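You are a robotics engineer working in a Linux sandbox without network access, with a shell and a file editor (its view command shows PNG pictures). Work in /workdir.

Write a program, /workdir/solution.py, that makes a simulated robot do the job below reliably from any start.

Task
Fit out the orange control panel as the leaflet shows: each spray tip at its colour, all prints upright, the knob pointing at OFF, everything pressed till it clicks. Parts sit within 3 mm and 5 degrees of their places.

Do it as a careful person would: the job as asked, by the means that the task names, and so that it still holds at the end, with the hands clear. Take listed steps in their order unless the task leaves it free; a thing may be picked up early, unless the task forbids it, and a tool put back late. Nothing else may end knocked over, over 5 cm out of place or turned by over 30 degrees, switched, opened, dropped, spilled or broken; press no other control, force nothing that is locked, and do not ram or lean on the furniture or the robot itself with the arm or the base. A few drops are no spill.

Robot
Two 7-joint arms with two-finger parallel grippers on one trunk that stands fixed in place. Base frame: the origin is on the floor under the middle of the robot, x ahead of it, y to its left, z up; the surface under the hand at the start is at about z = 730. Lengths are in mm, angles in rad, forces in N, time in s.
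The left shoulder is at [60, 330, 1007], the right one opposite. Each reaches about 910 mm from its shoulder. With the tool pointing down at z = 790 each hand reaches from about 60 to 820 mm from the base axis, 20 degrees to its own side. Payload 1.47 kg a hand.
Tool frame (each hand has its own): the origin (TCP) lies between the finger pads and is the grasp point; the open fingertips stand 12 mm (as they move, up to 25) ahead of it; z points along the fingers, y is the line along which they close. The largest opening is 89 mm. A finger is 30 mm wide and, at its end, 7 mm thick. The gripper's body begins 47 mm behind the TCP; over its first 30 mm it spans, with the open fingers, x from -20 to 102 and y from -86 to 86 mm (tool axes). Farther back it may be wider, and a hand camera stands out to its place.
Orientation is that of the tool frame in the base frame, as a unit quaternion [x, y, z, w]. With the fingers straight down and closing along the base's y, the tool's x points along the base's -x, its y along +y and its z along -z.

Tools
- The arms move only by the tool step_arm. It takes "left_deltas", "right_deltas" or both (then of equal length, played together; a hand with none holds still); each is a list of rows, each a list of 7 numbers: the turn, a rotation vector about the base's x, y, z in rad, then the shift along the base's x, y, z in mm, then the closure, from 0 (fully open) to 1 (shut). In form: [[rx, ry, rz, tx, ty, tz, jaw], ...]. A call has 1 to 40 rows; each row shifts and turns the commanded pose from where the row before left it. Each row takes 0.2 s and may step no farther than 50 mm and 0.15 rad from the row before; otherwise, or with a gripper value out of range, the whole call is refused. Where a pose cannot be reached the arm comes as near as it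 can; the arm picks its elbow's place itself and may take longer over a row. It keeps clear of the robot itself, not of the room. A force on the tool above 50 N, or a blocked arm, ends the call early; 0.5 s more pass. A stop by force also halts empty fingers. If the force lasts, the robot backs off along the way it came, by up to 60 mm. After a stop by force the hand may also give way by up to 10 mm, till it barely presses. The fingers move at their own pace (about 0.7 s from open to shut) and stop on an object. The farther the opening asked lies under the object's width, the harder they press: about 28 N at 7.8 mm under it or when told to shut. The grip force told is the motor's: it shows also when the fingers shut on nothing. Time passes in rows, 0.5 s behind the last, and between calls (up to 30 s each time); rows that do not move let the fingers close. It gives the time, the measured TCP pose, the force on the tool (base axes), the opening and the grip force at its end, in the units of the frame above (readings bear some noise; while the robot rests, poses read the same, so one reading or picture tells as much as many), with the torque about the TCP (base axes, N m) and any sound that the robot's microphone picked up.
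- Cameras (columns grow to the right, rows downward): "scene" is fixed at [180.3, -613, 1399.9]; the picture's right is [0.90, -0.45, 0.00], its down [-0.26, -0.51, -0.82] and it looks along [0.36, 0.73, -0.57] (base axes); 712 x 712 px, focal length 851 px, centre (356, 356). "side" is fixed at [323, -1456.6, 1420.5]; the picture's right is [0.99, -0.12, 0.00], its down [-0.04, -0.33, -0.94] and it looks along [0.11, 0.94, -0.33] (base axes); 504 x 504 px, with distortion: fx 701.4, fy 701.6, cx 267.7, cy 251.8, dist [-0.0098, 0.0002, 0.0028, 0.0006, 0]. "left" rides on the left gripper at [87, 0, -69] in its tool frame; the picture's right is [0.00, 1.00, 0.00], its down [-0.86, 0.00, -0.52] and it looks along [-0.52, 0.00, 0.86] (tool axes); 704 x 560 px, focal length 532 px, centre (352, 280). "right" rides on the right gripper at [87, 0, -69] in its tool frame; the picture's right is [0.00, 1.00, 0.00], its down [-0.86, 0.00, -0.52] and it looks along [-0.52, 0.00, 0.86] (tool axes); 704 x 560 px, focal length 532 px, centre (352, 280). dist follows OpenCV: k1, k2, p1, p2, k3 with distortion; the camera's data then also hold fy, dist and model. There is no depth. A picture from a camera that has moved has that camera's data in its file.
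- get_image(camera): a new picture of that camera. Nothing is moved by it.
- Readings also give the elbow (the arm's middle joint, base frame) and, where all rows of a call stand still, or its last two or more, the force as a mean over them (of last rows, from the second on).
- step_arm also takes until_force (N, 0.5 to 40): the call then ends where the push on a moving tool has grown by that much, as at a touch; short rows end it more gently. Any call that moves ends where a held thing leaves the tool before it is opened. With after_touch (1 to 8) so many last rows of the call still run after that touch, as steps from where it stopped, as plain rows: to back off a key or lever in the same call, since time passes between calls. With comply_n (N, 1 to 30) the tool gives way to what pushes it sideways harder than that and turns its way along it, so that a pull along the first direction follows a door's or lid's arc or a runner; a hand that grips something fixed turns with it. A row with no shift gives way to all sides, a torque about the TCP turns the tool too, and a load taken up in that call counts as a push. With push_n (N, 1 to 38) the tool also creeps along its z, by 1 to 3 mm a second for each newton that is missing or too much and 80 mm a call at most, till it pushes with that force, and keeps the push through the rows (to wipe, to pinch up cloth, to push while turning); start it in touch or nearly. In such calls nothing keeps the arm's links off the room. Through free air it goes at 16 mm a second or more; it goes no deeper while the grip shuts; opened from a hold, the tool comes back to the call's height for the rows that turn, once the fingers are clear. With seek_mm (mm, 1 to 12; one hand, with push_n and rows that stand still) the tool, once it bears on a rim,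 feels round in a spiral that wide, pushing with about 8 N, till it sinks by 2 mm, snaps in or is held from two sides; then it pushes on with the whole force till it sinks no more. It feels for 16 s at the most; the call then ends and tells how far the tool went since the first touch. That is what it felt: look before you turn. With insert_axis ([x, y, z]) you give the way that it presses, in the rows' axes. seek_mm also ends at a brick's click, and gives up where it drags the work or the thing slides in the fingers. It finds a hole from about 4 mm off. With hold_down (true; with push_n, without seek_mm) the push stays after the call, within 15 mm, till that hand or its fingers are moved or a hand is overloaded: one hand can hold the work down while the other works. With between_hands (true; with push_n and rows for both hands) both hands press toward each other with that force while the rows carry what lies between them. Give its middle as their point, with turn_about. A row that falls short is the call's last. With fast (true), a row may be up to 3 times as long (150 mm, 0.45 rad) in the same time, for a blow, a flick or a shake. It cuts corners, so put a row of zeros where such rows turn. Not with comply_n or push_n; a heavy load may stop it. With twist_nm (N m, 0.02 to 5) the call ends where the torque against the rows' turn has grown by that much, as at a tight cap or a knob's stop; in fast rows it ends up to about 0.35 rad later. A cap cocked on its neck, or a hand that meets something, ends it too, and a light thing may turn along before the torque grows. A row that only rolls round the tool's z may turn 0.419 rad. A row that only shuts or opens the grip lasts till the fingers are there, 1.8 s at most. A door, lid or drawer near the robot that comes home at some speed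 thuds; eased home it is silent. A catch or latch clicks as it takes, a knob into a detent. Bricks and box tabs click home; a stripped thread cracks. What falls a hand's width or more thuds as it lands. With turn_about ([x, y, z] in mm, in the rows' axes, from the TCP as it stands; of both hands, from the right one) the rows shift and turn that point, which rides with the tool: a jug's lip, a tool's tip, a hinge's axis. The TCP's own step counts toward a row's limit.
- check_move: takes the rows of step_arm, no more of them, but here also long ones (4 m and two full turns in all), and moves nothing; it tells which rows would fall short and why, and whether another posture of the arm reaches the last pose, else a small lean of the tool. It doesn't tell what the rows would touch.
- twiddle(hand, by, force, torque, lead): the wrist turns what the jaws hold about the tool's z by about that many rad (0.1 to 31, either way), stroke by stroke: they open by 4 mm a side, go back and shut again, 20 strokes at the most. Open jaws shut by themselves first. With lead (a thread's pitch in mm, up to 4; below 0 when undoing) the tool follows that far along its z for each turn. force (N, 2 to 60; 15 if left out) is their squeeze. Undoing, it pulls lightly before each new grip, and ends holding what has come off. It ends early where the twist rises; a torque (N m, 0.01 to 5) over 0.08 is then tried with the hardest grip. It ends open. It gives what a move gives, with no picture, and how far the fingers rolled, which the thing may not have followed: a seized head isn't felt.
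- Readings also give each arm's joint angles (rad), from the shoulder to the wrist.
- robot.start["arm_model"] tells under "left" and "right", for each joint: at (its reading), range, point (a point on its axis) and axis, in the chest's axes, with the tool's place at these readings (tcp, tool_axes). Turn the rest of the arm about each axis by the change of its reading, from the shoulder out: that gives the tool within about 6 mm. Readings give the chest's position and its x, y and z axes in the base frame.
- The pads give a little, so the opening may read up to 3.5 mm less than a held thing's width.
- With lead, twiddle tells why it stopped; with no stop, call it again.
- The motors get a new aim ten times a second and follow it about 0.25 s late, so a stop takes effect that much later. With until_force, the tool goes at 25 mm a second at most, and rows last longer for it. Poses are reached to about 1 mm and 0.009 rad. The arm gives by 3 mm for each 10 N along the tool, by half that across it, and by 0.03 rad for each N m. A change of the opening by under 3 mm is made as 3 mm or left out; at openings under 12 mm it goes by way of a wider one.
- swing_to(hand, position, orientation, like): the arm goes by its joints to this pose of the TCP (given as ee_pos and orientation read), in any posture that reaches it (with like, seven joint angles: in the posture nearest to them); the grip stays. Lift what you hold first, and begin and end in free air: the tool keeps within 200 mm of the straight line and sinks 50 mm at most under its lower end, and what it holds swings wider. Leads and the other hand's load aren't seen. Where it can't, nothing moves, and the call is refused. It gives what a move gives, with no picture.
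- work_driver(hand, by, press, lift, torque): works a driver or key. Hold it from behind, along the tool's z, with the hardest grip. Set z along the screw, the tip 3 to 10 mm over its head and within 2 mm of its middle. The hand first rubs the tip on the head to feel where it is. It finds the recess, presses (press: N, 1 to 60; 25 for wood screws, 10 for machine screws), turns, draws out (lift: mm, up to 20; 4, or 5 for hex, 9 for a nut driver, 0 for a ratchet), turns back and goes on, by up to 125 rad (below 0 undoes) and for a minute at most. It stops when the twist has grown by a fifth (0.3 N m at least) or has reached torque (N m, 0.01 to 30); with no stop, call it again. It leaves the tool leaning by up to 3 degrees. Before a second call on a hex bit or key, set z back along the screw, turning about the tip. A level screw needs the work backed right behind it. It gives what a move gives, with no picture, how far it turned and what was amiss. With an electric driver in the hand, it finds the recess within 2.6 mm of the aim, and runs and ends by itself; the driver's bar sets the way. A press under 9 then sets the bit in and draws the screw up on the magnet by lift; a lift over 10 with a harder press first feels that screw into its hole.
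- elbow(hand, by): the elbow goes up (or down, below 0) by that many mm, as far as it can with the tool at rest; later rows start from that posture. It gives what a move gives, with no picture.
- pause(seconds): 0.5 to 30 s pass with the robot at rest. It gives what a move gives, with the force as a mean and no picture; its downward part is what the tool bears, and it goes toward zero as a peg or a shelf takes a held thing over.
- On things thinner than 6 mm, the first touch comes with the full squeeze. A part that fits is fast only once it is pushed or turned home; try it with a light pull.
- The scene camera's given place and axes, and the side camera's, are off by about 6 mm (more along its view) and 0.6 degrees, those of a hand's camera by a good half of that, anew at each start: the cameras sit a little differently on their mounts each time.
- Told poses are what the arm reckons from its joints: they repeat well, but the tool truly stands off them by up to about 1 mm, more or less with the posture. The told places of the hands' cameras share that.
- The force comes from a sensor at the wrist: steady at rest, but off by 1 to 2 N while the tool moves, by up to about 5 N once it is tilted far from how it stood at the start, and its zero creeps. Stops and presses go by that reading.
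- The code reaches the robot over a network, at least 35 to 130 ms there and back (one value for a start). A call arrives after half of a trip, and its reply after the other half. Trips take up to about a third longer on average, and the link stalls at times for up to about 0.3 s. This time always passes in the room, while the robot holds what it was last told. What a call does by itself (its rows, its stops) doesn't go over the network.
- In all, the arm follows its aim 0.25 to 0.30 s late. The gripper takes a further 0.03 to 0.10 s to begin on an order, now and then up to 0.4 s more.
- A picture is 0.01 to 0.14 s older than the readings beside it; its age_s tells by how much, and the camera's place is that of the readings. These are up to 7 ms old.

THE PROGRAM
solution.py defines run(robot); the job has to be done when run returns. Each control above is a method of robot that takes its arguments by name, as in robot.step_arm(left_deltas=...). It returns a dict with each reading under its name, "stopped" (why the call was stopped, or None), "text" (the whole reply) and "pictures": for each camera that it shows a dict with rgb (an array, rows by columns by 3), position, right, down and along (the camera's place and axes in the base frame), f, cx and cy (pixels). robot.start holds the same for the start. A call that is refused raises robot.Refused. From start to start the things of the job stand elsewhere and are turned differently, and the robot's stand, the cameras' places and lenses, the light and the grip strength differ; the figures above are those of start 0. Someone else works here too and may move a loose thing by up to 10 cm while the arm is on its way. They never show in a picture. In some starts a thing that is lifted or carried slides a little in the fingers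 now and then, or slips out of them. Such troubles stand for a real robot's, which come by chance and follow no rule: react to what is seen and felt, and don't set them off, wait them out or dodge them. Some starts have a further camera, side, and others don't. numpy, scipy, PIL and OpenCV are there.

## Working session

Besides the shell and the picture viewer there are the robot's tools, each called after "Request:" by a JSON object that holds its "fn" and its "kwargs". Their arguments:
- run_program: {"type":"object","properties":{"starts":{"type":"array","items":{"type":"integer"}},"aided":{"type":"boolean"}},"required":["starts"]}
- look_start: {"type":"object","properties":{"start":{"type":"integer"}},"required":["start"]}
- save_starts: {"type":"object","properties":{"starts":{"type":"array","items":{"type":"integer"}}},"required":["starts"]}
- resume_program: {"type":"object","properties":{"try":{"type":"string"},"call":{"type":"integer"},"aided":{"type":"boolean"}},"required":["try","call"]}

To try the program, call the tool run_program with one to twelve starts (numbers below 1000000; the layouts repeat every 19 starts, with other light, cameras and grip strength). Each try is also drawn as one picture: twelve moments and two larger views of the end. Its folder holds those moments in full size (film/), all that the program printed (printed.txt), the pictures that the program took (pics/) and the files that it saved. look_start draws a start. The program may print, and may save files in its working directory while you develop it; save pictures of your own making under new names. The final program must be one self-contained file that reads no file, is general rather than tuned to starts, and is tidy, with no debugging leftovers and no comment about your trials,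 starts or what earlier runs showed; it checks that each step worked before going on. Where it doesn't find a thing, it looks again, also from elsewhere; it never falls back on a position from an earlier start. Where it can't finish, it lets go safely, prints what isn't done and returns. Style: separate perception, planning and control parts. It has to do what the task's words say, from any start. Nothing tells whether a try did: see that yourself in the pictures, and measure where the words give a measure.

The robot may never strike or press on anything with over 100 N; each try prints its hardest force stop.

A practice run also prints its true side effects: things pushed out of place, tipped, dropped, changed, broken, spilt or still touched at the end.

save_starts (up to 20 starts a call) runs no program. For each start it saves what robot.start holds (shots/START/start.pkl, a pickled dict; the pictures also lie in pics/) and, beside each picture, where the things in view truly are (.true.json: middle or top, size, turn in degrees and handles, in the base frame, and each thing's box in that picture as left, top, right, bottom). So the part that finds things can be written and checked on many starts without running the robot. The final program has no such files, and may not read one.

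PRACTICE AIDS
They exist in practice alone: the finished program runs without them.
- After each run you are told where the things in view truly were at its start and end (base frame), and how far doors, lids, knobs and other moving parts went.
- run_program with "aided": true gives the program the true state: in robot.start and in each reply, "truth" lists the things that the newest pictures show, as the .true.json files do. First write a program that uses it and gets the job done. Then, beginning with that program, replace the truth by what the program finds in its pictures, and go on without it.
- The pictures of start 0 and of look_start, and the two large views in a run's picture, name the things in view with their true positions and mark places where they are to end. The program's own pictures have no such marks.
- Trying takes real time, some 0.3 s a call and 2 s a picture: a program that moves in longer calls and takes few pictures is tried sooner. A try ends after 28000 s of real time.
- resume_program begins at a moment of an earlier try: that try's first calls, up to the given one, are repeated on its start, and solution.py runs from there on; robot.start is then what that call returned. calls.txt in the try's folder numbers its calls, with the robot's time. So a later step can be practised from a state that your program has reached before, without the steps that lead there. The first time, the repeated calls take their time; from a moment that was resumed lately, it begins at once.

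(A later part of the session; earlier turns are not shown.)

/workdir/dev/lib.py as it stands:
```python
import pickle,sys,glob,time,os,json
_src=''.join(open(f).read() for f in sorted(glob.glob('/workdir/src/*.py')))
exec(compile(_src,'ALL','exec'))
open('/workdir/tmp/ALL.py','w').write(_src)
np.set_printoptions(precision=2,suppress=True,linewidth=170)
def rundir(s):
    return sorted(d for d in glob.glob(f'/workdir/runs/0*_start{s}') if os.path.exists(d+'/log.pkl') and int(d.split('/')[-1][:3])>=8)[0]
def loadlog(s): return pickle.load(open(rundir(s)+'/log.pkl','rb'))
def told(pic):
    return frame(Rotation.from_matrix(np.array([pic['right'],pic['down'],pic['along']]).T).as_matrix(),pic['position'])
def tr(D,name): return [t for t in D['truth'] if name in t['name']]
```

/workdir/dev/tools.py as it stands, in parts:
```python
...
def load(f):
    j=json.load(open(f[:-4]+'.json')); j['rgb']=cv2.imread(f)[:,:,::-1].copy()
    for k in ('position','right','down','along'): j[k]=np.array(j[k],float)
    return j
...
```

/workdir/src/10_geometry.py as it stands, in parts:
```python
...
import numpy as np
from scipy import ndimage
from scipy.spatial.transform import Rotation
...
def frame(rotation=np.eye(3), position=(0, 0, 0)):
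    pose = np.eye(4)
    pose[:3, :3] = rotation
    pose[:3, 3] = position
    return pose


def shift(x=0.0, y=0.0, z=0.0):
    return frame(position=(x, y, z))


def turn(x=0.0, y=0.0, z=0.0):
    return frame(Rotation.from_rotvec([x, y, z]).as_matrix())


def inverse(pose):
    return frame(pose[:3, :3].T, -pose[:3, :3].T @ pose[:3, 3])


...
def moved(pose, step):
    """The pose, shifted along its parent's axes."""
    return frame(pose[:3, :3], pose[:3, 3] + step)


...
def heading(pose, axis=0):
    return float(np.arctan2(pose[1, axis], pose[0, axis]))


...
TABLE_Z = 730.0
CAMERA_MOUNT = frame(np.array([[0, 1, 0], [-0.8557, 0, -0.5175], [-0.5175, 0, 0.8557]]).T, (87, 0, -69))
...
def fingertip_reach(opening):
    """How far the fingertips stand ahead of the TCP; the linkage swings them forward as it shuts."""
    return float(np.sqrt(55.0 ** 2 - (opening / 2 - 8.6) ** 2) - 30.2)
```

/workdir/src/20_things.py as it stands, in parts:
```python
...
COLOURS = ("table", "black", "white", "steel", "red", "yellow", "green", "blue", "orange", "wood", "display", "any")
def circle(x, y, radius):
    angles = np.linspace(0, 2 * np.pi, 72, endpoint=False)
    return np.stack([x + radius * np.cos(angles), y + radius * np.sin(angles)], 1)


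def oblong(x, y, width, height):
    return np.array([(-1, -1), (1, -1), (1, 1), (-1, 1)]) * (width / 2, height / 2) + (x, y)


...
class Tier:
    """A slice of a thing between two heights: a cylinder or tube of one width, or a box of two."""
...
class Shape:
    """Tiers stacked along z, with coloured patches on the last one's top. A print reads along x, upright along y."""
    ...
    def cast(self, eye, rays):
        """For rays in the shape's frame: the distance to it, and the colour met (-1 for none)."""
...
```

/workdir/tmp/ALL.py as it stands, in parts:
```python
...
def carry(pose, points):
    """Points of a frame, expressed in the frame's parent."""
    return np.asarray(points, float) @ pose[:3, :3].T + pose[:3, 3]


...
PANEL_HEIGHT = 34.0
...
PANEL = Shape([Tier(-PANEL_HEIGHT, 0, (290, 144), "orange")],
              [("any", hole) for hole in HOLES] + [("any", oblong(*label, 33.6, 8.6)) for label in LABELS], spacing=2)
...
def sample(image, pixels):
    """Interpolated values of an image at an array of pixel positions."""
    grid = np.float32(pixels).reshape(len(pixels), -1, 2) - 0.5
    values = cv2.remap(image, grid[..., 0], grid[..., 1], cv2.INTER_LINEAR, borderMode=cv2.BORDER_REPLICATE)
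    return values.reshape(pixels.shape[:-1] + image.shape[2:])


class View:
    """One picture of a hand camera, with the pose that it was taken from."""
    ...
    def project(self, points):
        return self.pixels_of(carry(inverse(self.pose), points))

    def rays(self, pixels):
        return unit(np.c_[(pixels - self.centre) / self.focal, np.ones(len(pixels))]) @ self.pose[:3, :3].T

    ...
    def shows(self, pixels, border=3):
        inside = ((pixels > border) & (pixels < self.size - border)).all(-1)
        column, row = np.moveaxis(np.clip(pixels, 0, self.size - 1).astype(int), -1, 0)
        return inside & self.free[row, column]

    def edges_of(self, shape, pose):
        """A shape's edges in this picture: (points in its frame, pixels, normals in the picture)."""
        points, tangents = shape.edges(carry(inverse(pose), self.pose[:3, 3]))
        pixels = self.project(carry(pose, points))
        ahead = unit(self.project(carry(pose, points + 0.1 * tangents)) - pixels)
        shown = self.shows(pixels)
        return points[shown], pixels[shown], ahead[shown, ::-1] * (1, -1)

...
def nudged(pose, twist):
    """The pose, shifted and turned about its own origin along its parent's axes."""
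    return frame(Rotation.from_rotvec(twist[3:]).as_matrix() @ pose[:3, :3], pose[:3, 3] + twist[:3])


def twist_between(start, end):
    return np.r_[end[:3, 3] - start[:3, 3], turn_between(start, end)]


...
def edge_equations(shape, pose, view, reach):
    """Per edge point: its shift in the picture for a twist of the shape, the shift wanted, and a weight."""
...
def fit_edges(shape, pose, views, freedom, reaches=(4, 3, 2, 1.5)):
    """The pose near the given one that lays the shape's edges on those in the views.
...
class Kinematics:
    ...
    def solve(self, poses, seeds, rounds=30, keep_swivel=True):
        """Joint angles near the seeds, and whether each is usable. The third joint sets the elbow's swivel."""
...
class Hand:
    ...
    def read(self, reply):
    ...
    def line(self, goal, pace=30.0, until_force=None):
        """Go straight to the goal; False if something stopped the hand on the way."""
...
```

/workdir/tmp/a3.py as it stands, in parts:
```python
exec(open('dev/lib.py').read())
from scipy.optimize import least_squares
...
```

```bash
cd /workdir; cat > src/32_calib.py <<'EOF'


def calibrate_mount(sightings, panel):
    """The camera's true place on its hand, from fits of the panel in views with different turns.

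    A sighting is (view, fit). Returns the mount and the panel's pose.
    """
    spreads = np.array([2.5, 2.5, 6, 0.007, 0.007, 0.007, 5, 5, 0.6, 1e-4, 1e-4, 0.03])
    level = frame(turn(z=heading(panel))[:3, :3], (*panel[:2, 3], TABLE_Z + PANEL_HEIGHT))
    seen = []
    for view, fit in sightings:
        lever = np.eye(6)
        lever[:3, 3:] = np.cross(np.eye(3), fit.pose[:3, 3] - view.tool[:3, 3]).T
        scatter = np.linalg.inv(fit.information / 2 + 1e-6 * np.eye(6))
        scatter += lever @ np.diag([0.3 ** 2] * 3 + [0.001 ** 2] * 3) @ lever.T
        seen.append((view.tool, inverse(view.pose) @ fit.pose, np.linalg.cholesky(np.linalg.inv(scatter)).T))

    def unpack(x):
        return CAMERA_MOUNT @ nudged(np.eye(4), (x * spreads)[:6]), nudged(level, (x * spreads)[6:])

    def misses(x):
        mount, pose = unpack(x)
        return np.concatenate([x] + [weight @ twist_between(pose, tool @ mount @ local) for tool, local, weight in seen])

    return unpack(least_squares(misses, np.zeros(12), loss="soft_l1", f_scale=2.0).x)
EOF
sed -i 's/^from scipy import ndimage/from scipy import ndimage\nfrom scipy.optimize import least_squares/' src/10_geometry.py
cat > tmp/a4.py <<'EOF'
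exec(open('dev/lib.py').read())
out={}; ims=[]
for s in range(19):
    D=loadlog(s); t=tr(D,'panel')[0]
    P=shift(*t['centre'][:2],764)@turn(z=np.radians(t['yaw']))
    for hand in ('left','right'):
        V=[View(l['pic'],l['pose'],l['opening']) for l in D['log'] if l['hand']==hand and l['tag']!='fingers']
        V=[v for v in V if len(v.edges_of(PANEL,P)[0])>300]
        Pn=P
        for it in range(2):
            S=[]
            for v in V:
                fs=[fit_edges(PANEL,moved(Pn,d),[v],(5,5,5,.01,.01,.02),(8,6,4,3,2,1.5)) for d in ([(0,0,0)] if it else [(0,0,0),(5,0,0),(-5,0,0),(0,5,0),(0,-5,0)])]
                f=max(fs,key=lambda f:f.support)
                if f.support>0.6: S.append((v,f))
            M,Pn=calibrate_mount(S,P)
            for v in V: v.mount=M
        e=np.array([twist_between(Pn,fit_edges(PANEL,Pn,[v],(5,5,.01,.0001,.0001,.02),(2,1.5)).pose) for v in V])
        out[s,hand]=(M,Pn)
        print(s,hand,len(S),len(V),twist_between(np.eye(4),inverse(CAMERA_MOUNT)@M)*[1,1,1,1e3,1e3,1e3],Pn[:3,3]-P[:3,3],e[:,:2].std(0))
pickle.dump(out,open('tmp/mounts.pkl','wb'))
EOF
time python tmp/a4.py
cat > tmp/a5.py <<'EOF'
exec(open('dev/lib.py').read())
C=pickle.load(open('tmp/mounts.pkl','rb'))
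rows=[]
for hand in ('left','right'):
  for k in (2,3):
    ims=[]
    for s in range(0,8):
        D=loadlog(s); l=[l for l in D['log'] if l['hand']==hand and l['tag']=='fingers'][k]
        v=View(l['pic'],np.eye(4),l['opening'],C[s,hand][0])
        ys,zs=np.meshgrid(np.arange(-25,25,.25),np.arange(42,-8,-.25))
        im=sample(v.rgb,v.project(np.stack([0*ys+15,ys,zs],-1)))
        im=(255*(im/255)**0.6).astype(np.uint8)[:,:,::-1].copy()
        h=l['opening']/2; tip=fingertip_reach(l['opening'])
        for y in (-h,h,0): cv2.line(im,(int((y+25)*4),0),(int((y+25)*4),200),(0,255,0),1)
        cv2.line(im,(0,int((42-tip)*4)),(200,int((42-tip)*4)),(0,0,255),1)
        ims.append(im)
    rows.append(np.hstack(ims))
cv2.imwrite('tmp/m1.jpg',np.vstack(rows))
EOF
python tmp/a5.py
```

```text
0 left 7 7 [ 0.56  1.73  1.5  -1.46 -0.38  2.06] [-0.36  0.21 -0.29] [0.21 0.19]
0 right 4 4 [-0.18  1.11  9.46 -3.04  3.34  4.57] [ 0.08 -0.03 -0.19] [0.29 0.06]
1 left 8 8 [ 0.5  -0.3  -1.91  1.1   4.23  2.84] [-0.5   0.32 -0.41] [0.39 0.19]
1 right 4 4 [-0.73 -0.78 -2.31 -2.06 -4.36  2.82] [-0.2   0.58 -0.29] [0.19 0.13]
2 left 6 6 [ 1.51  3.16  2.64 -0.97 -3.11 -1.33] [ 0.04 -0.42 -0.03] [0.18 0.21]
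2 right 5 5 [ 0.89  2.62 -1.35 -2.01 -0.61  4.23] [ 0.53 -0.53 -0.23] [0.3  0.17]
3 left 7 7 [-1.77  0.93 -2.16 -6.38  3.35 -1.57] [0.15 0.04 0.  ] [0.17 0.25]
3 right 4 4 [ 1.63 -2.42 -0.37  4.02  1.96  0.02] [ 0.38  0.01 -0.08] [0.29 0.06]
4 left 7 7 [-1.66 -1.83 -0.51  1.82  6.59  1.19] [-0.25 -0.02 -0.64] [0.26 0.22]
4 right 4 4 [ 0.48 -2.34  2.49 -6.33  0.4  -1.99] [-0.15 -0.2  -0.22] [0.29 0.1 ]
5 left 4 4 [-0.74  0.75  3.66  9.01  0.96 -2.74] [ 0.6   0.42 -0.07] [0.13 0.22]
5 right 5 5 [-2.27 -1.18 -7.    7.18  3.48 -4.41] [ 0.48 -0.59 -0.56] [0.23 0.21]
6 left 7 7 [-2.1   1.36  5.09  0.76  1.86  2.53] [-0.03  1.   -0.38] [0.12 0.18]
6 right 4 4 [ 0.46  0.78 -1.91 -3.04 -0.94 -5.45] [-0.55  0.27 -0.26] [0.34 0.18]
7 left 9 9 [-0.62  4.36  2.54  2.69 -4.8   1.65] [ 0.57 -0.3  -0.84] [0.23 0.32]
7 right 4 4 [-3.19  1.48 -0.21 -3.86  0.95  0.13] [ 0.17 -0.56 -0.39] [0.22 0.38]
8 left 7 7 [-0.18  0.83  3.38 -4.56  2.12 -3.37] [-1.39  0.19  0.03] [0.14 0.39]
8 right 4 4 [-0.52 -0.1  -6.55  5.34  2.33 -6.39] [-0.15  1.06 -0.2 ] [0.21 0.25]
9 left 7 7 [-0.03  2.73 -0.67 -0.49 -1.77  3.29] [-0.74  0.67 -0.61] [0.19 0.2 ]
9 right 4 4 [ 1.7   4.38 -1.84 -4.26  5.65 -4.33] [ 0.47 -0.68 -0.31] [0.3  0.17]
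10 left 8 8 [ 0.49  0.74  0.82 -1.43  1.67  1.97] [-0.04  0.16 -0.48] [0.32 0.19]
10 right 4 4 [-0.71  0.65  3.88 -4.7  -4.46  5.68] [-0.1  -0.56 -0.15] [0.25 0.1 ]
11 left 7 7 [-2.35 -0.75 -0.56  0.1   1.17 -8.74] [-0.3  -0.56 -0.3 ] [0.29 0.29]
11 right 4 4 [  0.81  -3.27  -3.21   6.47  -1.62 -10.44] [-0.37 -0.5  -0.1 ] [0.15 0.15]
12 left 8 8 [-0.79  1.85  5.32 -2.74 -1.54  6.38] [ 0.32  0.89 -0.83] [0.23 0.32]
12 right 4 4 [ 0.25 -1.94  0.95  2.77 -2.66 -2.07] [ 0.61  0.07 -0.17] [0.16 0.12]
13 left 8 8 [-1.62  3.24 -3.64 -6.03 -0.16 -5.96] [-0.27 -0.67 -0.33] [0.17 0.25]
13 right 4 4 [-0.86  1.1  -3.82  1.92 -1.78 -0.33] [-0.1  -0.62 -0.2 ] [0.11 0.08]
14 left 7 7 [ 3.19 -1.55  2.79  1.59  1.41 -2.2 ] [-0.    0.69 -0.13] [0.21 0.22]
14 right 4 4 [-2.27  1.49 -2.53  5.21  1.95  4.81] [ 0.67 -0.62 -0.07] [0.15 0.12]
15 left 7 7 [ 0.98  0.89  2.5   6.4   2.57 -2.99] [ 0.1  -0.06 -0.44] [0.33 0.21]
15 right 4 4 [-0.43  1.97 -0.32 -6.72  3.28  1.73] [ 0.23 -0.86 -0.22] [0.22 0.07]
16 left 7 7 [ 1.2   0.58 -6.89  2.3  -3.87 -0.67] [-0.46  0.26 -0.55] [0.38 0.19]
16 right 5 5 [-1.39 -2.19  6.38 -1.97 -0.04  8.29] [-0.19  0.03 -0.18] [0.17 0.33]
17 left 8 8 [ 0.3   0.03  0.68 -2.18 -4.5  -6.7 ] [-0.3  -0.58 -0.93] [0.3  0.08]
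17 right 4 4 [ 0.64 -1.12 -0.31 -0.44  4.41  2.09] [-0.46 -0.53 -0.31] [0.39 0.13]
18 left 7 7 [ 0.69 -3.98  1.96 -2.92 -1.24  2.7 ] [-0.09  0.08 -0.5 ] [0.19 0.2 ]
18 right 4 4 [ 0.24 -5.32 -5.23  4.13  1.38  3.7 ] [-0.36  0.31 -0.05] [0.19 0.12]
real	0m26.397s
user	0m26.344s
sys	0m0.236s
```

View /workdir/tmp/m1.jpg

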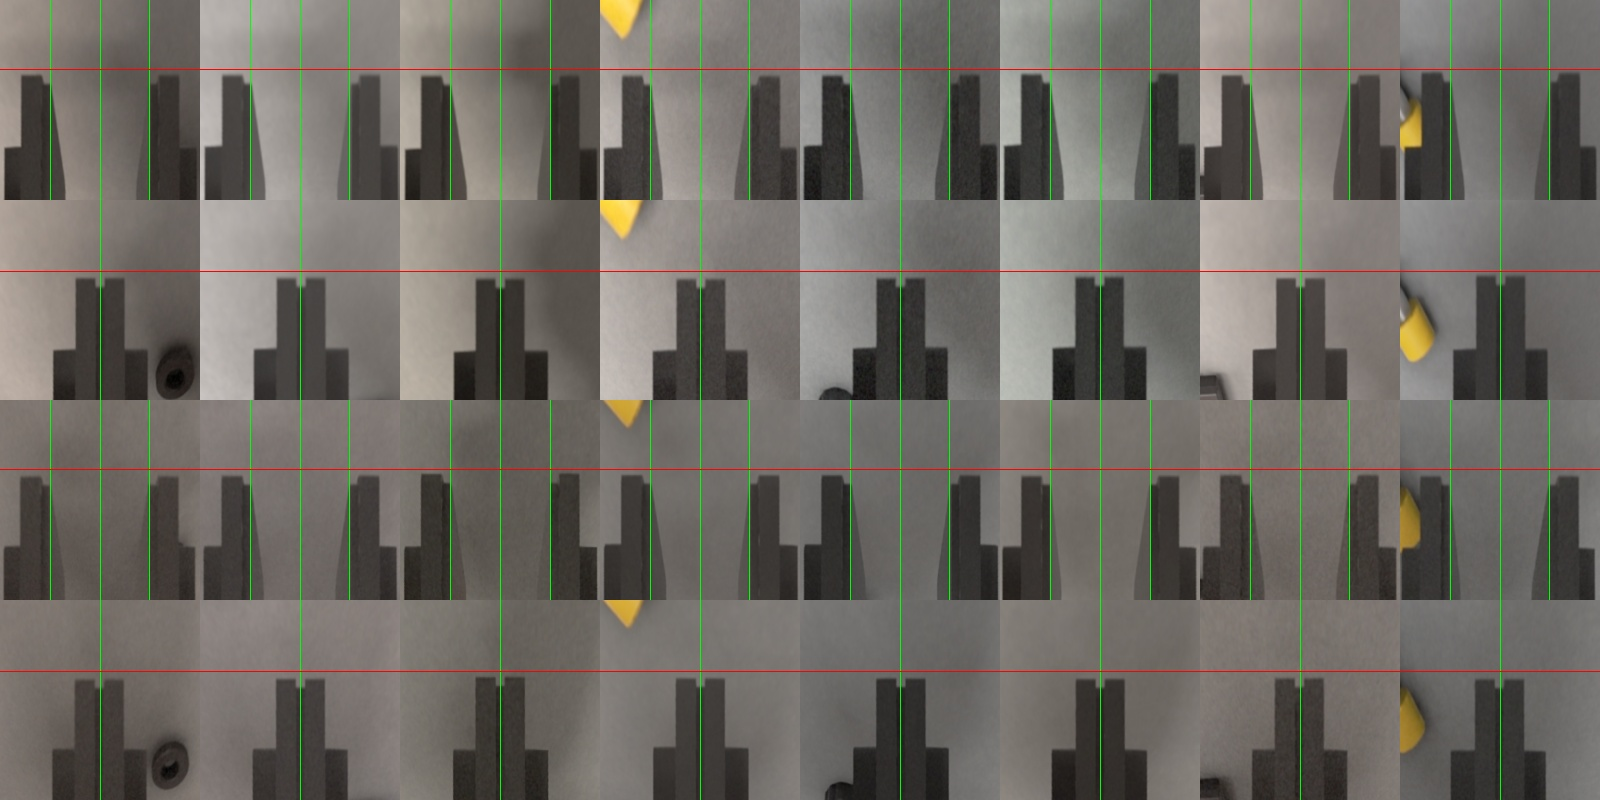

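```bash
cd /workdir; cat > tmp/a6.py <<'EOF'
exec(open('dev/lib.py').read())
C=pickle.load(open('tmp/mounts.pkl','rb'))
# side-rectified crops of the parts from the most slanted close views
import cv2
def views(s):
    D=loadlog(s); return D,[View(l['pic'],l['pose'],l['opening'],C[s,l['hand']][0]) for l in D['log']]
best={}
for s in range(19):
    D,V=views(s)
    for t in D['truth']:
        c=np.array(t['centre'])
        for v in V:
            uv=v.project(c); d=v.pose[:3,3]-c; dist=np.linalg.norm(d)
            if not v.shows(uv+np.array([[0,0],[45,45],[-45,45],[-45,-45],[45,-45]])).all() or -d@v.pose[:3,2]<0: continue
            sl=np.hypot(*d[:2])/dist
            if t['tilt']>45: sc=(1-sl)/dist
            else: sc=sl**2/dist
            best.setdefault(t['name']+str(t['tilt']>45),[]).append((sc,s,v,t))
    for k in best: best[k]=sorted(best[k],key=lambda b:-b[0])[:3]
ims=[]
for k in ['grommetFalse','pressure gaugeFalse','hour meterFalse','rocker unitFalse','soap knobFalse','blue indicatorTrue','white spray tipTrue','red spray tipFalse']:
    for sc,s,v,t in best[k]:
        c=np.array(t['centre']); uv=v.project(c); z=np.linalg.norm(v.pose[:3,3]-c); r=int((max(t['size'])*0.7+4)*532/z)
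        im=cv2.getRectSubPix(v.rgb,(2*r,2*r),tuple(map(float,uv))); im=cv2.resize(im,(290,290),interpolation=cv2.INTER_CUBIC)
        im=(255*(im.clip(0)/np.percentile(im,99.5)).clip(0,1)**0.7).astype(np.uint8)[:,:,::-1]; ims.append(im)
    print(k,t)
cv2.imwrite('tmp/m1.jpg',np.vstack([np.hstack(ims[i:i+6]) for i in range(0,24,6)]))
EOF
python tmp/a6.py
```

```text
grommetFalse {'name': 'grommet', 'centre': [527.0, 283.0, 737.0], 'size': [26.0, 26.0, 15.0], 'yaw': 17.0, 'tilt': 0, 'foot_top_z': [730.0, 745.0]}
pressure gaugeFalse {'name': 'pressure gauge', 'centre': [439.0, 110.0, 743.0], 'size': [50.0, 50.0, 27.0], 'yaw': -153.0, 'tilt': 0, 'foot_top_z': [730.0, 757.0]}
hour meterFalse {'name': 'hour meter', 'centre': [477.0, -22.0, 742.0], 'size': [46.0, 26.0, 25.0], 'yaw': -6.0, 'tilt': 0, 'foot_top_z': [730.0, 755.0]}
rocker unitFalse {'name': 'rocker unit', 'centre': [781.0, 228.0, 744.0], 'size': [24.0, 32.0, 28.0], 'yaw': 143.0, 'tilt': 0, 'foot_top_z': [730.0, 758.0]}
soap knobFalse {'name': 'soap knob', 'centre': [459.0, 143.0, 739.0], 'size': [32.0, 32.0, 18.0], 'yaw': 99.0, 'tilt': 0, 'foot_top_z': [730.0, 749.0]}
blue indicatorTrue {'name': 'blue indicator', 'centre': [538.0, 411.0, 741.0], 'size': [22.0, 22.0, 27.0], 'yaw': 89.0, 'tilt': 90, 'foot_top_z': [730.0, 752.0]}
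white spray tipTrue {'name': 'white spray tip', 'centre': [528.0, -122.0, 741.0], 'size': [22.0, 22.0, 33.0], 'yaw': -113.0, 'tilt': 90, 'foot_top_z': [726.0, 756.0]}
red spray tipFalse {'name': 'red spray tip', 'centre': [679.0, -85.0, 750.0], 'size': [22.0, 22.0, 33.0], 'yaw': -90.0, 'tilt': 0, 'foot_top_z': [734.0, 767.0]}
```

View /workdir/tmp/m1.jpg

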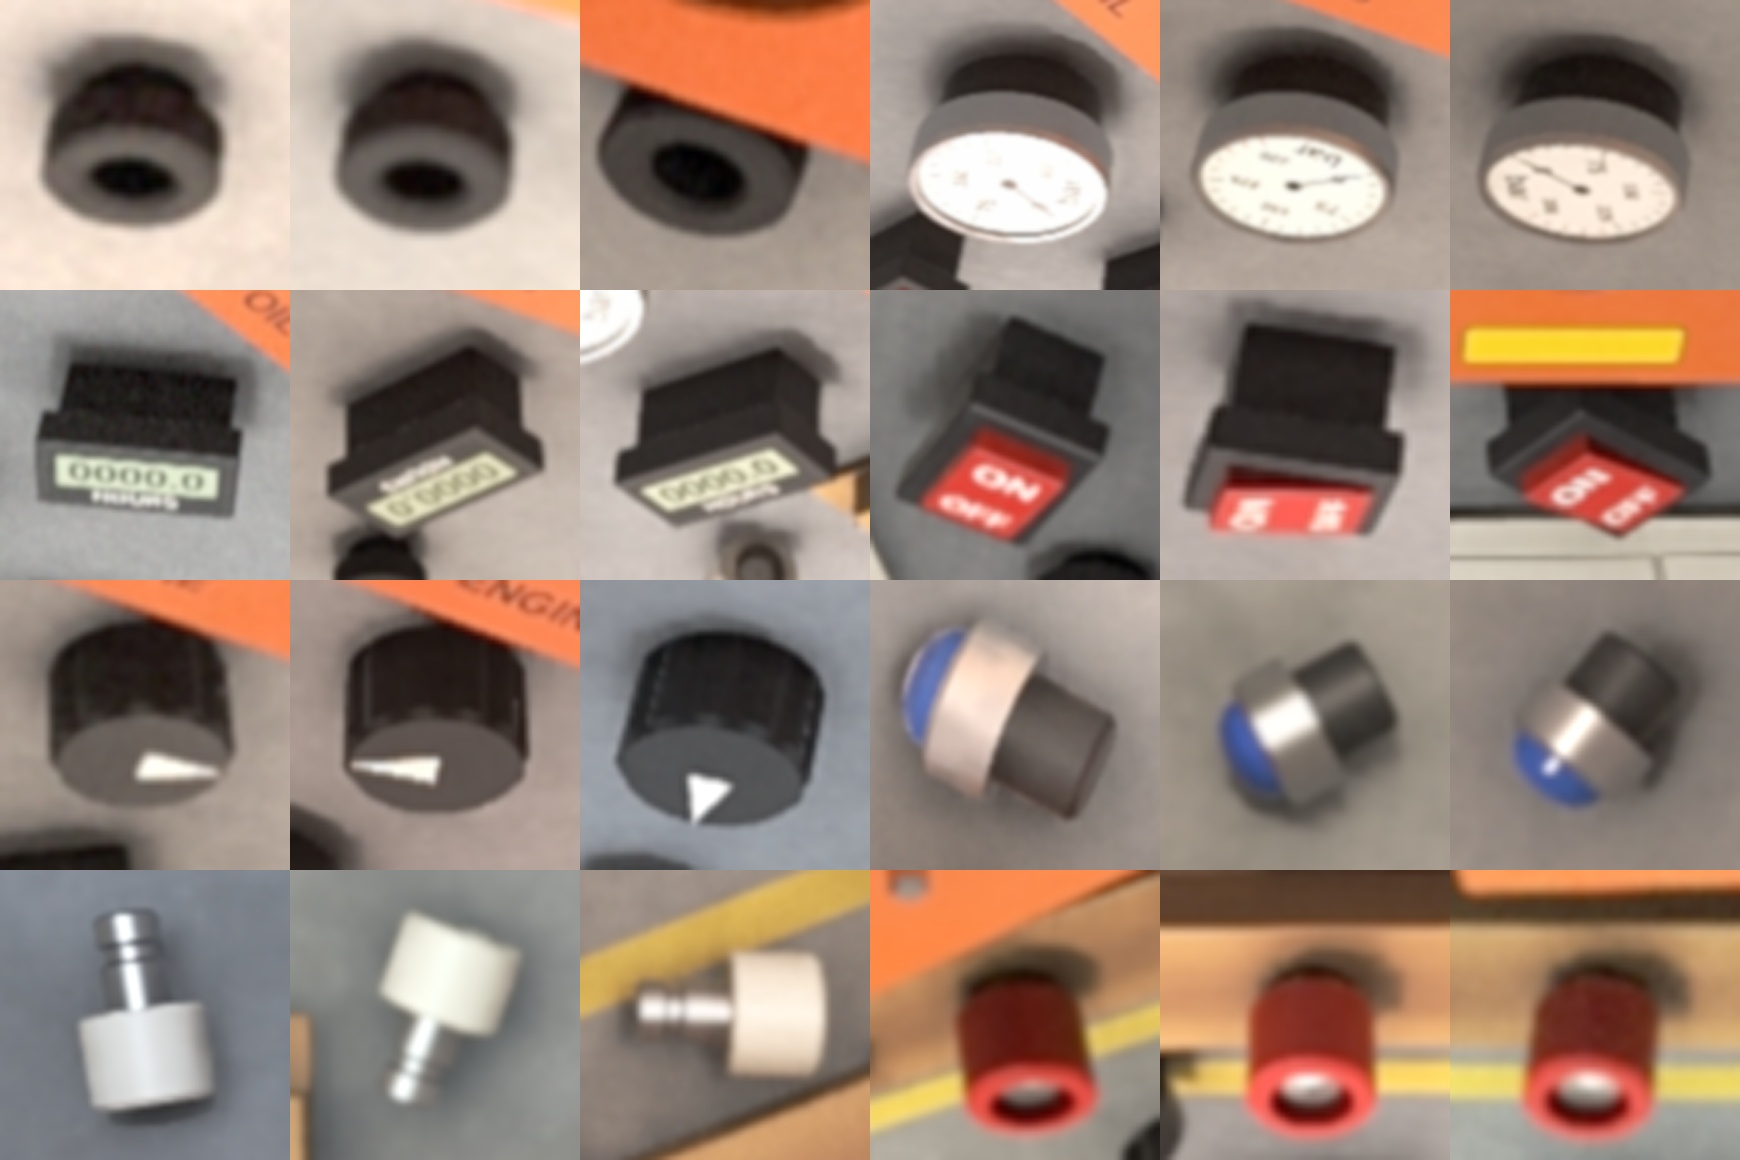

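```bash
cd /workdir; cat > tmp/a7.py <<'EOF'
exec(open('dev/lib.py').read())
C=pickle.load(open('tmp/mounts.pkl','rb'))
SH={'grommet':Shape([Tier(-7,0,(18,),'black',12),Tier(0,8,(26,),'black',12)]),
 'gauge':Shape([Tier(-18,0,(42,),'black'),Tier(0,9,(50,),'steel')],[('white',circle(0,0,23))]),
 'meter':Shape([Tier(-16,0,(40,20),'black'),Tier(0,8.5,(46,26),'black')],[('display',oblong(0,2.5,36,11))]),
 'rocker':Shape([Tier(-16,0,(18,26),'black'),Tier(0,8,(24,32),'black'),Tier(8,10.5,(16,24),'red')]),
 'knob':Shape([Tier(0,18.5,(31.5,),'black')],[('white',np.array([(-4,0),(4,0),(0,15.)]))]),
 'indicator':Shape([Tier(-14,0,(16,),'black'),Tier(0,8,(22,),'steel'),Tier(8,10.5,(15,),'blue')]),
 'tip':Shape([Tier(-18,0,(11.5,),'steel'),Tier(0,15,(22,),'red',14)])}
acc={}
for s in range(19):
    D=loadlog(s); V=[View(l['pic'],l['pose'],l['opening'],C[s,l['hand']][0]) for l in D['log'] if l['tag']!='fingers']
    for t in D['truth']:
        k=[k for k in SH if k in t['name']]
        if not k or 5<t['tilt']<85: continue
        k=k[0]; sh=SH[k]; c=np.array(t['centre'])
        vs=[v for v in V if v.shows(v.project(c)+np.array([[0,0],[30,30],[-30,30],[-30,-30],[30,-30]])).all() and np.linalg.norm(v.pose[:3,3]-c)<420]
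        if len(vs)<2: continue
        if t['tilt']>45:
            hyp=[shift(c[0],c[1],741)@turn(z=a)@turn(y=np.pi/2)@shift(z=-(sh.low+sh.high+(2.5 if k=='indicator' else 0))/2) for a in np.radians(t['yaw'])+np.arange(0,6.2,np.pi/6)]
        else: hyp=[shift(c[0],c[1],(734 if k=='tip' else 730)-sh.low)@turn(z=np.radians(t['yaw']))]
        f=max((fit_edges(sh,h,vs,(2,2,.01,1e-4,1e-4,.2),(3,2,1.5)) for h in hyp),key=lambda f:f.support)
        if t['tilt']>45 and s<3: print(t['name'],t['yaw'],np.degrees(heading(f.pose,2)).round(),round(f.support,2),carry(f.pose,[0,0,(sh.low+sh.high)/2])-c)
        key=k+(' lying' if t['tilt']>45 else '')
        for v in vs:
            pts=v.edges_of(sh,f.pose)[0]; T=edge_equations(sh,f.pose,v,2.5); g=T[:,:3]@f.pose[:3,:3]
            rims=[(f'{t_.width} z={z}',t_.width,z,0) for t_ in sh.tiers for z in (t_.low,t_.high)]+[(f'bore {t_.bore} z={t_.high}',(t_.bore,),t_.high,0) for t_ in sh.tiers[-1:] if t_.bore]
            if k=='gauge': rims.append(('dial',(46,),9,0))
            if k=='meter': rims.append(('lcd',(36,11),8.5,2.5))
            rims+=[(f'{t_.width} side',t_.width,None,0) for t_ in sh.tiers]
            zs=[z for t_ in sh.tiers for z in (t_.low,t_.high)]
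            for name,w,z,oy in rims:
                rel=(pts[:,:2]-(0,oy))/(np.array(w)/2)
                on=(np.abs((np.linalg.norm(rel,axis=1) if len(w)==1 else np.abs(rel).max(1))-1)<0.005)&((np.abs(pts[:,2]-z)<1e-6) if z is not None else ~np.isin(pts[:,2],zs))
                acc.setdefault((key,name),[]).append(np.c_[g[on,:2]*rel[on]/2,g[on,2]*(z is not None),g[on,1]*(oy!=0),T[on,6:]])
for k,a in sorted(acc.items()):
    A=np.vstack(a); x=np.zeros(4)
    if len(A)<50: continue
    for sc in (2,1,.7,.5):
        w=A[:,5]/(1+((A[:,4]-A[:,:4]@x)/sc)**2)**2
        x=np.linalg.solve(A[:,:4].T@(A[:,:4]*w[:,None])+np.eye(4),A[:,:4].T@(w*A[:,4]))
    print(k,'dw,dh,dz,dy',x,'clear %.2f inl %.2f'%(A[:,5].mean(),w.mean()),len(A))
EOF
time python tmp/a7.py
```

```text
yellow spray tip 36.0 -144.0 0.43 [ 0.18  0.07 -0.  ]
green spray tip -180.0 1.0 0.55 [-0.76 -0.47 -0.  ]
white spray tip -113.0 157.0 0.59 [-0.06 -0.31  0.  ]
black spray tip 63.0 153.0 0.57 [ 0.76 -0.27  0.  ]
blue indicator 89.0 89.0 0.41 [ 0.12 -0.33  0.  ]
white spray tip -135.0 45.0 0.57 [-0.09 -0.28  0.  ]
black spray tip 173.0 -7.0 0.54 [-0.61  0.59  0.  ]
blue indicator 179.0 0.0 0.33 [-0.91  0.23 -0.  ]
red spray tip -146.0 33.0 0.68 [ 0.28 -1.12  0.  ]
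yellow spray tip -179.0 -0.0 0.64 [-0.03  0.29  0.  ]
blue indicator 170.0 -11.0 0.44 [-1.54  0.24  0.  ]
('gauge', '(42,) side') dw,dh,dz,dy [-0.73 -0.39  0.    0.  ] clear 0.73 inl 0.18 150
('gauge', '(42,) z=-18') dw,dh,dz,dy [-0.37 -0.47  0.33  0.  ] clear 0.79 inl 0.14 2372
('gauge', '(50,) side') dw,dh,dz,dy [-0.52 -0.67  0.    0.  ] clear 0.82 inl 0.15 652
('gauge', '(50,) z=0') dw,dh,dz,dy [-0.84 -1.13 -1.72  0.  ] clear 0.76 inl 0.20 4403
('gauge', '(50,) z=9') dw,dh,dz,dy [-0.57 -0.39  0.05  0.  ] clear 0.83 inl 0.16 10270
('gauge', 'dial') dw,dh,dz,dy [ 0.27  0.26 -0.35  0.  ] clear 0.89 inl 0.20 9470
('grommet', '(18,) z=-7') dw,dh,dz,dy [-0.13 -0.16  0.64  0.  ] clear 0.86 inl 0.25 1311
('grommet', '(26,) side') dw,dh,dz,dy [-0.05 -0.11  0.    0.  ] clear 0.96 inl 0.42 2752
('grommet', '(26,) z=0') dw,dh,dz,dy [-0.29 -0.32  0.16  0.  ] clear 0.91 inl 0.37 10110
('grommet', '(26,) z=8') dw,dh,dz,dy [ 0.01  0.   -0.5   0.  ] clear 0.95 inl 0.35 21945
('grommet', 'bore 12 z=8') dw,dh,dz,dy [ 0.24  0.2  -0.49  0.  ] clear 0.93 inl 0.30 10013
('indicator lying', '(15,) side') dw,dh,dz,dy [0.05 0.38 0.   0.  ] clear 0.83 inl 0.22 70
('indicator lying', '(15,) z=10.5') dw,dh,dz,dy [ 0.09 -0.77  0.05  0.  ] clear 0.83 inl 0.19 1229
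('indicator lying', '(15,) z=8') dw,dh,dz,dy [-0.18  0.59  0.13  0.  ] clear 0.73 inl 0.10 351
('indicator lying', '(16,) side') dw,dh,dz,dy [-0.02 -0.31  0.    0.  ] clear 0.78 inl 0.30 1192
('indicator lying', '(16,) z=-14') dw,dh,dz,dy [-0.22 -1.22  0.11  0.  ] clear 0.78 inl 0.21 1613
('indicator lying', '(16,) z=0') dw,dh,dz,dy [1.66 0.34 0.09 0.  ] clear 0.81 inl 0.17 630
('indicator lying', '(22,) side') dw,dh,dz,dy [ 0.01 -0.11  0.    0.  ] clear 0.63 inl 0.23 696
('indicator lying', '(22,) z=0') dw,dh,dz,dy [-0.46 -0.14 -0.29  0.  ] clear 0.62 inl 0.18 1839
('indicator lying', '(22,) z=8') dw,dh,dz,dy [ 0.58 -0.7  -0.07  0.  ] clear 0.71 inl 0.14 1757
('knob', '(31.5,) side') dw,dh,dz,dy [0.01 0.11 0.   0.  ] clear 0.94 inl 0.43 2134
('knob', '(31.5,) z=0') dw,dh,dz,dy [-0.28 -0.36  0.5   0.  ] clear 0.94 inl 0.35 3686
('knob', '(31.5,) z=18.5') dw,dh,dz,dy [-0.36 -0.17 -0.47  0.  ] clear 0.91 inl 0.21 8264
('meter', '(40, 20) side') dw,dh,dz,dy [-0.32 -0.36  0.    0.  ] clear 0.89 inl 0.32 513
('meter', '(40, 20) z=-16') dw,dh,dz,dy [-0.07 -0.26  0.51  0.  ] clear 0.85 inl 0.36 1424
('meter', '(46, 26) side') dw,dh,dz,dy [-0.48 -0.54  0.    0.  ] clear 0.93 inl 0.38 590
('meter', '(46, 26) z=0') dw,dh,dz,dy [-0.16 -0.04  0.39  0.  ] clear 0.84 inl 0.29 3170
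('meter', '(46, 26) z=8.5') dw,dh,dz,dy [-0.09 -0.07  0.13  0.  ] clear 0.93 inl 0.30 7048
('meter', 'lcd') dw,dh,dz,dy [ 0.35  0.4   0.85 -0.05] clear 0.98 inl 0.46 4616
('rocker', '(16, 24) side') dw,dh,dz,dy [-0.42 -0.44  0.    0.  ] clear 0.89 inl 0.28 173
('rocker', '(16, 24) z=10.5') dw,dh,dz,dy [-0.04  0.07  0.    0.  ] clear 0.97 inl 0.34 5402
('rocker', '(16, 24) z=8') dw,dh,dz,dy [-0.57 -0.02  0.73  0.  ] clear 0.94 inl 0.29 2573
('rocker', '(18, 26) side') dw,dh,dz,dy [-0.42 -0.28  0.    0.  ] clear 0.86 inl 0.28 971
('rocker', '(18, 26) z=-16') dw,dh,dz,dy [-0.36 -0.54  0.25  0.  ] clear 0.87 inl 0.35 1843
('rocker', '(24, 32) side') dw,dh,dz,dy [-0.63 -0.52  0.    0.  ] clear 0.89 inl 0.28 1052
('rocker', '(24, 32) z=0') dw,dh,dz,dy [-0.08 -0.35  0.33  0.  ] clear 0.79 inl 0.27 3469
('rocker', '(24, 32) z=8') dw,dh,dz,dy [-0.17 -0.06 -0.43  0.  ] clear 0.91 inl 0.31 7480
('tip', '(11.5,) side') dw,dh,dz,dy [0.34 0.08 0.   0.  ] clear 0.56 inl 0.09 198
('tip', '(11.5,) z=-18') dw,dh,dz,dy [-0.32 -0.38  0.48  0.  ] clear 0.68 inl 0.11 970
('tip', '(11.5,) z=0') dw,dh,dz,dy [ 0.25  0.09 -0.16  0.  ] clear 0.73 inl 0.08 949
('tip', '(22,) side') dw,dh,dz,dy [-0.33 -0.34  0.    0.  ] clear 0.92 inl 0.39 1909
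('tip', '(22,) z=0') dw,dh,dz,dy [-0.58 -0.27 -0.29  0.  ] clear 0.84 inl 0.35 2566
('tip', '(22,) z=15') dw,dh,dz,dy [ 0.03 -0.12 -0.36  0.  ] clear 0.93 inl 0.41 5375
('tip', 'bore 14 z=15') dw,dh,dz,dy [0.35 0.37 0.62 0.  ] clear 0.97 inl 0.42 3441
('tip lying', '(11.5,) side') dw,dh,dz,dy [-0.12  0.06  0.    0.  ] clear 0.70 inl 0.23 4388
('tip lying', '(11.5,) z=-18') dw,dh,dz,dy [-1.16 -0.76  0.41  0.  ] clear 0.73 inl 0.17 3396
('tip lying', '(11.5,) z=0') dw,dh,dz,dy [ 0.21 -0.33 -0.06  0.  ] clear 0.86 inl 0.28 1260
('tip lying', '(22,) side') dw,dh,dz,dy [ 0.51 -0.2   0.    0.  ] clear 0.91 inl 0.37 3976
('tip lying', '(22,) z=0') dw,dh,dz,dy [-0.12 -0.8  -0.3   0.  ] clear 0.89 inl 0.29 5763
('tip lying', '(22,) z=15') dw,dh,dz,dy [-0.41 -0.82  0.16  0.  ] clear 0.90 inl 0.29 6042
('tip lying', 'bore 14 z=15') dw,dh,dz,dy [2.3  0.17 0.13 0.  ] clear 0.90 inl 0.25 2260
real	0m12.072s
user	0m12.016s
sys	0m0.256s
```

```bash
cd /workdir; cat >> src/20_things.py <<'EOF'
RACK_HOLES = [(u, 0.0) for u in (-88.0, -44.0, 0.0, 44.0, 88.0)]
RACK_HEIGHT, RACK_DEPTH = 16.0, 12.0
RACK = Shape([Tier(-RACK_HEIGHT, 0, (220, 30), "wood")], [("any", circle(*hole, 7.5)) for hole in RACK_HOLES], spacing=2)
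TIP_COLOURS = ("red", "yellow", "green", "white", "black")


@dataclass(eq=False)
class Kind:
    """A kind of part. Its origin lies on its axis, at the shoulder that comes to rest on the panel.

    `cue` is a colour that gives it away and the height on its axis where that shows.
    """
    name: str
    shape: Shape
    cue: tuple
    count: int = 1
    has_print: bool = False


GROMMET = Kind("grommet", Shape([Tier(-7, 0, (18,), "black", 12.1), Tier(0, 7.6, (26,), "black", 12.1)]),
               ("black", 5), count=5)
GAUGE = Kind("gauge", Shape([Tier(-16, 0, (42,), "black"), Tier(0, 10.8, (49.6,), "steel")],
                            [("white", circle(0, 0, 23.1))]), ("white", 11), has_print=True)
METER = Kind("meter", Shape([Tier(-16, 0, (40, 20), "black"), Tier(0, 8.7, (45.8, 25.8), "black")],
                            [("any", oblong(0, -7, 20, 5))[:2], ("display", oblong(0, 2.5, 36.3, 11.3))][1:]),
             ("display", 9), has_print=True)
ROCKER = Kind("rocker", Shape([Tier(-16, 0, (18, 26), "black"), Tier(0, 7.7, (23.8, 31.8), "black"),
                               Tier(7.7, 10.5, (16, 24), "red")]), ("red", 10), has_print=True)
INDICATOR = Kind("indicator", Shape([Tier(-14, 0, (16,), "black"), Tier(0, 7.8, (22,), "steel"),
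                                     Tier(7.8, 10.7, (15,), "blue")]), ("blue", 9))
KNOB = Kind("knob", Shape([Tier(0, 18.1, (31.3,), "black")], [("white", np.array([(-4, 0), (4, 0), (0, 15.0)]))]),
            ("black", 12), has_print=True)
TIPS = {colour: Kind(f"{colour} tip", Shape([Tier(-17.8, 0, (11.5,), "steel"), Tier(0, 11, (13,), "steel"),
                                             Tier(0, 14.9, (21.9,), colour, 14.3)]), (colour, 8))
        for colour in TIP_COLOURS}
KINDS = [GROMMET, METER, GAUGE, ROCKER, INDICATOR, KNOB, *TIPS.values()]
EOF
python - <<'EOF'
s=open('/workdir/src/20_things.py').read()
s=s.replace('''[("any", oblong(0, -7, 20, 5))[:2], ("display", oblong(0, 2.5, 36.3, 11.3))][1:]),
             ("display", 9), has_print=True)''','''[("display", oblong(0, 2.5, 36.3, 11.3))]), ("display", 9), has_print=True)''')
s=s.replace('Tier(0, 11, (13,), "steel")','Tier(0, 11, (14.3,), "steel")')
open('/workdir/src/20_things.py','w').write(s)
EOF
cat >> dev/lib.py <<'EOF'
def kind_of(t):
    for k in KINDS:
        if all(w in t['name'] for w in k.name.split()) and t['name']!='control panel': return k
def mounts(): return pickle.load(open('/workdir/tmp/mounts.pkl','rb'))
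EOF
cat > tmp/a8.py <<'EOF'
exec(open('dev/lib.py').read())
C=mounts(); truth={}; acc={}; wbs=[]
for s in range(19):
    D=loadlog(s); LL=[l for l in D['log'] if l['tag']!='fingers']; V=[View(l['pic'],l['pose'],l['opening'],C[s,l['hand']][0]) for l in LL]
    P=C[s,'left'][1]; things=[('panel',PANEL,P)]
    for t in D['truth']:
        k=kind_of(t)
        if not k: continue
        sh=k.shape; c=np.array(t['centre'])
        vs=[v for v in V if v.shows(v.project(c)+np.array([[0,0],[20,20],[-20,20],[-20,-20],[20,-20]])).all()]
        if t['tilt']>45:
            hyp=[shift(c[0],c[1],741)@turn(z=a)@turn(y=np.pi/2)@shift(z=-(sh.low+sh.high+(2.5 if k is INDICATOR else 0))/2) for a in np.radians(t['yaw'])+np.arange(0,6.2,np.pi/2)]
        else: hyp=[shift(c[0],c[1],(734 if 'tip' in k.name else 730)-sh.low)@turn(z=np.radians(t['yaw']))]
        if not vs: print('unseen',s,t['name'],c); things.append((k.name,sh,hyp[0])); continue
        f=max((fit_edges(sh,h,vs,(2,2,.01,1e-4,1e-4,.05),(3,2,1.5)) for h in hyp),key=lambda f:f.support)
        things.append((k.name,sh,f.pose))
    red=[p for n,_,p in things if 'tip' in n and p[2,2]>.9]
    truth[s]=[(n,p) for n,_,p in things]
    for l,v in zip(LL,V):
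        lg=np.log(v.rgb+8); F=np.dstack([lg.mean(2),lg[...,0]-lg[...,1],lg[...,1]-lg[...,2]])
        g=np.stack(np.meshgrid(np.arange(250,720,6.),np.arange(-250,450,6.)),-1).reshape(-1,2); g=np.c_[g,np.full(len(g),730.)]
        uv=v.project(g); ok=v.shows(uv); f=sample(F,uv[ok]); f=f[np.abs(f[:,1:]).max(1)<.3]
        if len(f)<100: continue
        wb=np.median(f[:,1:],0); wbs.append((s,l['hand']=='left',*wb,*(np.percentile(f[:,1:],75,0)-np.percentile(f[:,1:],25,0))))
        F[...,1:]-=wb
        for n,sh,p in things:
            uv=v.project(p[:3,3]); r=(sh.radius+12)*532/np.linalg.norm(v.pose[:3,3]-p[:3,3])
            px=uv+np.stack(np.meshgrid(*[np.linspace(-r*1.5,r*1.5,60)]*2),-1).reshape(-1,2); vis=v.shows(px)
            if vis.mean()<.6: continue
            ip=inverse(p); d,col=sh.cast(carry(ip,v.pose[:3,3]),v.rays(px)@ip[:3,:3].T); f=sample(F,px)
            bg=vis&(col<0)&(np.abs(f[:,1:]).max(1)<.12)
            if bg.sum()<100: continue
            f[:,0]-=np.median(f[bg,0])
            acc.setdefault(('-','table'),[]).append(f[bg][::40])
            for c in np.unique(col[col>=0]):
                m=ndimage.binary_erosion((col==c).reshape(60,60)).ravel()&vis
                acc.setdefault((n,COLOURS[c]),[]).append(f[m][::3])
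pickle.dump(truth,open('tmp/truth.pkl','wb'))
for k,a in sorted(acc.items()):
    a=np.vstack(a); hue=np.degrees(np.arctan2(a[:,2],a[:,1])); sat=np.hypot(a[:,1],a[:,2])
    if len(a): print(k,'L',np.percentile(a[:,0],[5,25,50,75,95]),'hue',np.percentile(hue,[5,50,95]).round(),'sat',np.percentile(sat,[5,50,95]))
w=np.array(wbs)
for s in (0,3,7): 
    for h in (0,1): m=(w[:,0]==s)&(w[:,1]==h); print(s,h,w[m,2:].mean(0),w[m,2:4].std(0)*10)
EOF
time python tmp/a8.py
```

```text
('-', 'table') L [-0.46 -0.08  0.    0.07  0.2 ] hue [-164.   -5.  162.] sat [0.   0.01 0.05]
('black tip', 'black') L [-1.78 -1.23 -0.91 -0.64 -0.2 ] hue [-111.   29.   80.] sat [0.01 0.06 0.49]
('black tip', 'steel') L [-1.11 -0.49 -0.15  0.26  0.85] hue [-149.   27.   73.] sat [0.01 0.05 0.49]
('gauge', 'black') L [-2.14 -2.02 -1.92 -1.76 -1.44] hue [-24.  21.  74.] sat [0.03 0.09 0.2 ]
('gauge', 'steel') L [-0.63 -0.54 -0.46 -0.36 -0.14] hue [-154.  -65.   73.] sat [0.01 0.03 0.18]
('gauge', 'white') L [0.35 0.54 0.66 0.76 0.86] hue [-173.   55.  168.] sat [0.01 0.05 0.12]
('green tip', 'green') L [-1.36 -0.91 -0.54 -0.35 -0.13] hue [115. 139. 142.] sat [0.45 0.91 1.13]
('green tip', 'steel') L [-1.01 -0.49 -0.24  0.02  0.64] hue [-127.   48.  141.] sat [0.01 0.06 0.59]
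('grommet', 'black') L [-2.13 -1.49 -1.04 -0.94 -0.81] hue [-136.  -20.  124.] sat [0.01 0.03 0.1 ]
('indicator', 'black') L [-1.41 -1.06 -0.79 -0.46  0.32] hue [-133.  -10.  110.] sat [0.01 0.03 0.61]
('indicator', 'blue') L [-1.17 -0.93 -0.68 -0.46 -0.2 ] hue [-122. -116.  -97.] sat [0.05 0.73 0.94]
('indicator', 'steel') L [-1.03 -0.45 -0.19  0.18  0.76] hue [-147.    2.   65.] sat [0.01 0.04 0.18]
('knob', 'black') L [-1.82 -1.29 -0.79 -0.61 -0.4 ] hue [-149.  -20.  124.] sat [0.01 0.02 0.1 ]
('knob', 'white') L [0.23 0.52 0.66 0.72 0.83] hue [-175.   54.  175.] sat [0.01 0.05 0.1 ]
('meter', 'black') L [-2.01 -1.55 -0.79 -0.58  0.22] hue [-155.    4.  143.] sat [0.01 0.03 0.15]
('meter', 'display') L [-0.41 -0.09  0.13  0.32  0.45] hue [102. 111. 121.] sat [0.13 0.19 0.28]
('red tip', 'red') L [-1.48 -0.99 -0.53 -0.26  0.01] hue [ 2.  6. 23.] sat [0.8  1.27 1.55]
('red tip', 'steel') L [-1.11 -0.46 -0.15  0.15  0.69] hue [-126.   17.   63.] sat [0.02 0.15 0.82]
('rocker', 'black') L [-1.82 -1.47 -1.13 -0.75 -0.5 ] hue [-93.   6.  88.] sat [0.01 0.05 0.18]
('rocker', 'red') L [-0.62 -0.3  -0.14  0.33  0.72] hue [-3.  5. 13.] sat [0.19 1.03 1.39]
('white tip', 'steel') L [-1.16 -0.47 -0.12  0.3   0.85] hue [-146.   35.   76.] sat [0.01 0.05 0.47]
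('white tip', 'white') L [-0.84 -0.13  0.49  0.74  0.91] hue [-149.   62.  148.] sat [0.02 0.08 0.24]
('yellow tip', 'steel') L [-1.11 -0.6  -0.3   0.13  0.71] hue [-146.   31.   75.] sat [0.01 0.05 0.52]
('yellow tip', 'yellow') L [-1.29 -0.5  -0.12  0.08  0.32] hue [71. 80. 86.] sat [0.65 1.32 1.79]
0 0 [0.12 0.09 0.02 0.02] [0.04 0.03]
0 1 [0.11 0.08 0.02 0.01] [0.04 0.02]
3 0 [0.05 0.05 0.02 0.01] [0.04 0.02]
3 1 [0.06 0.04 0.02 0.02] [0.04 0.03]
7 0 [0.01 0.01 0.02 0.02] [0.07 0.04]
7 1 [0.02 0.01 0.02 0.01] [0.06 0.04]
real	0m14.737s
user	0m14.631s
sys	0m0.292s
```

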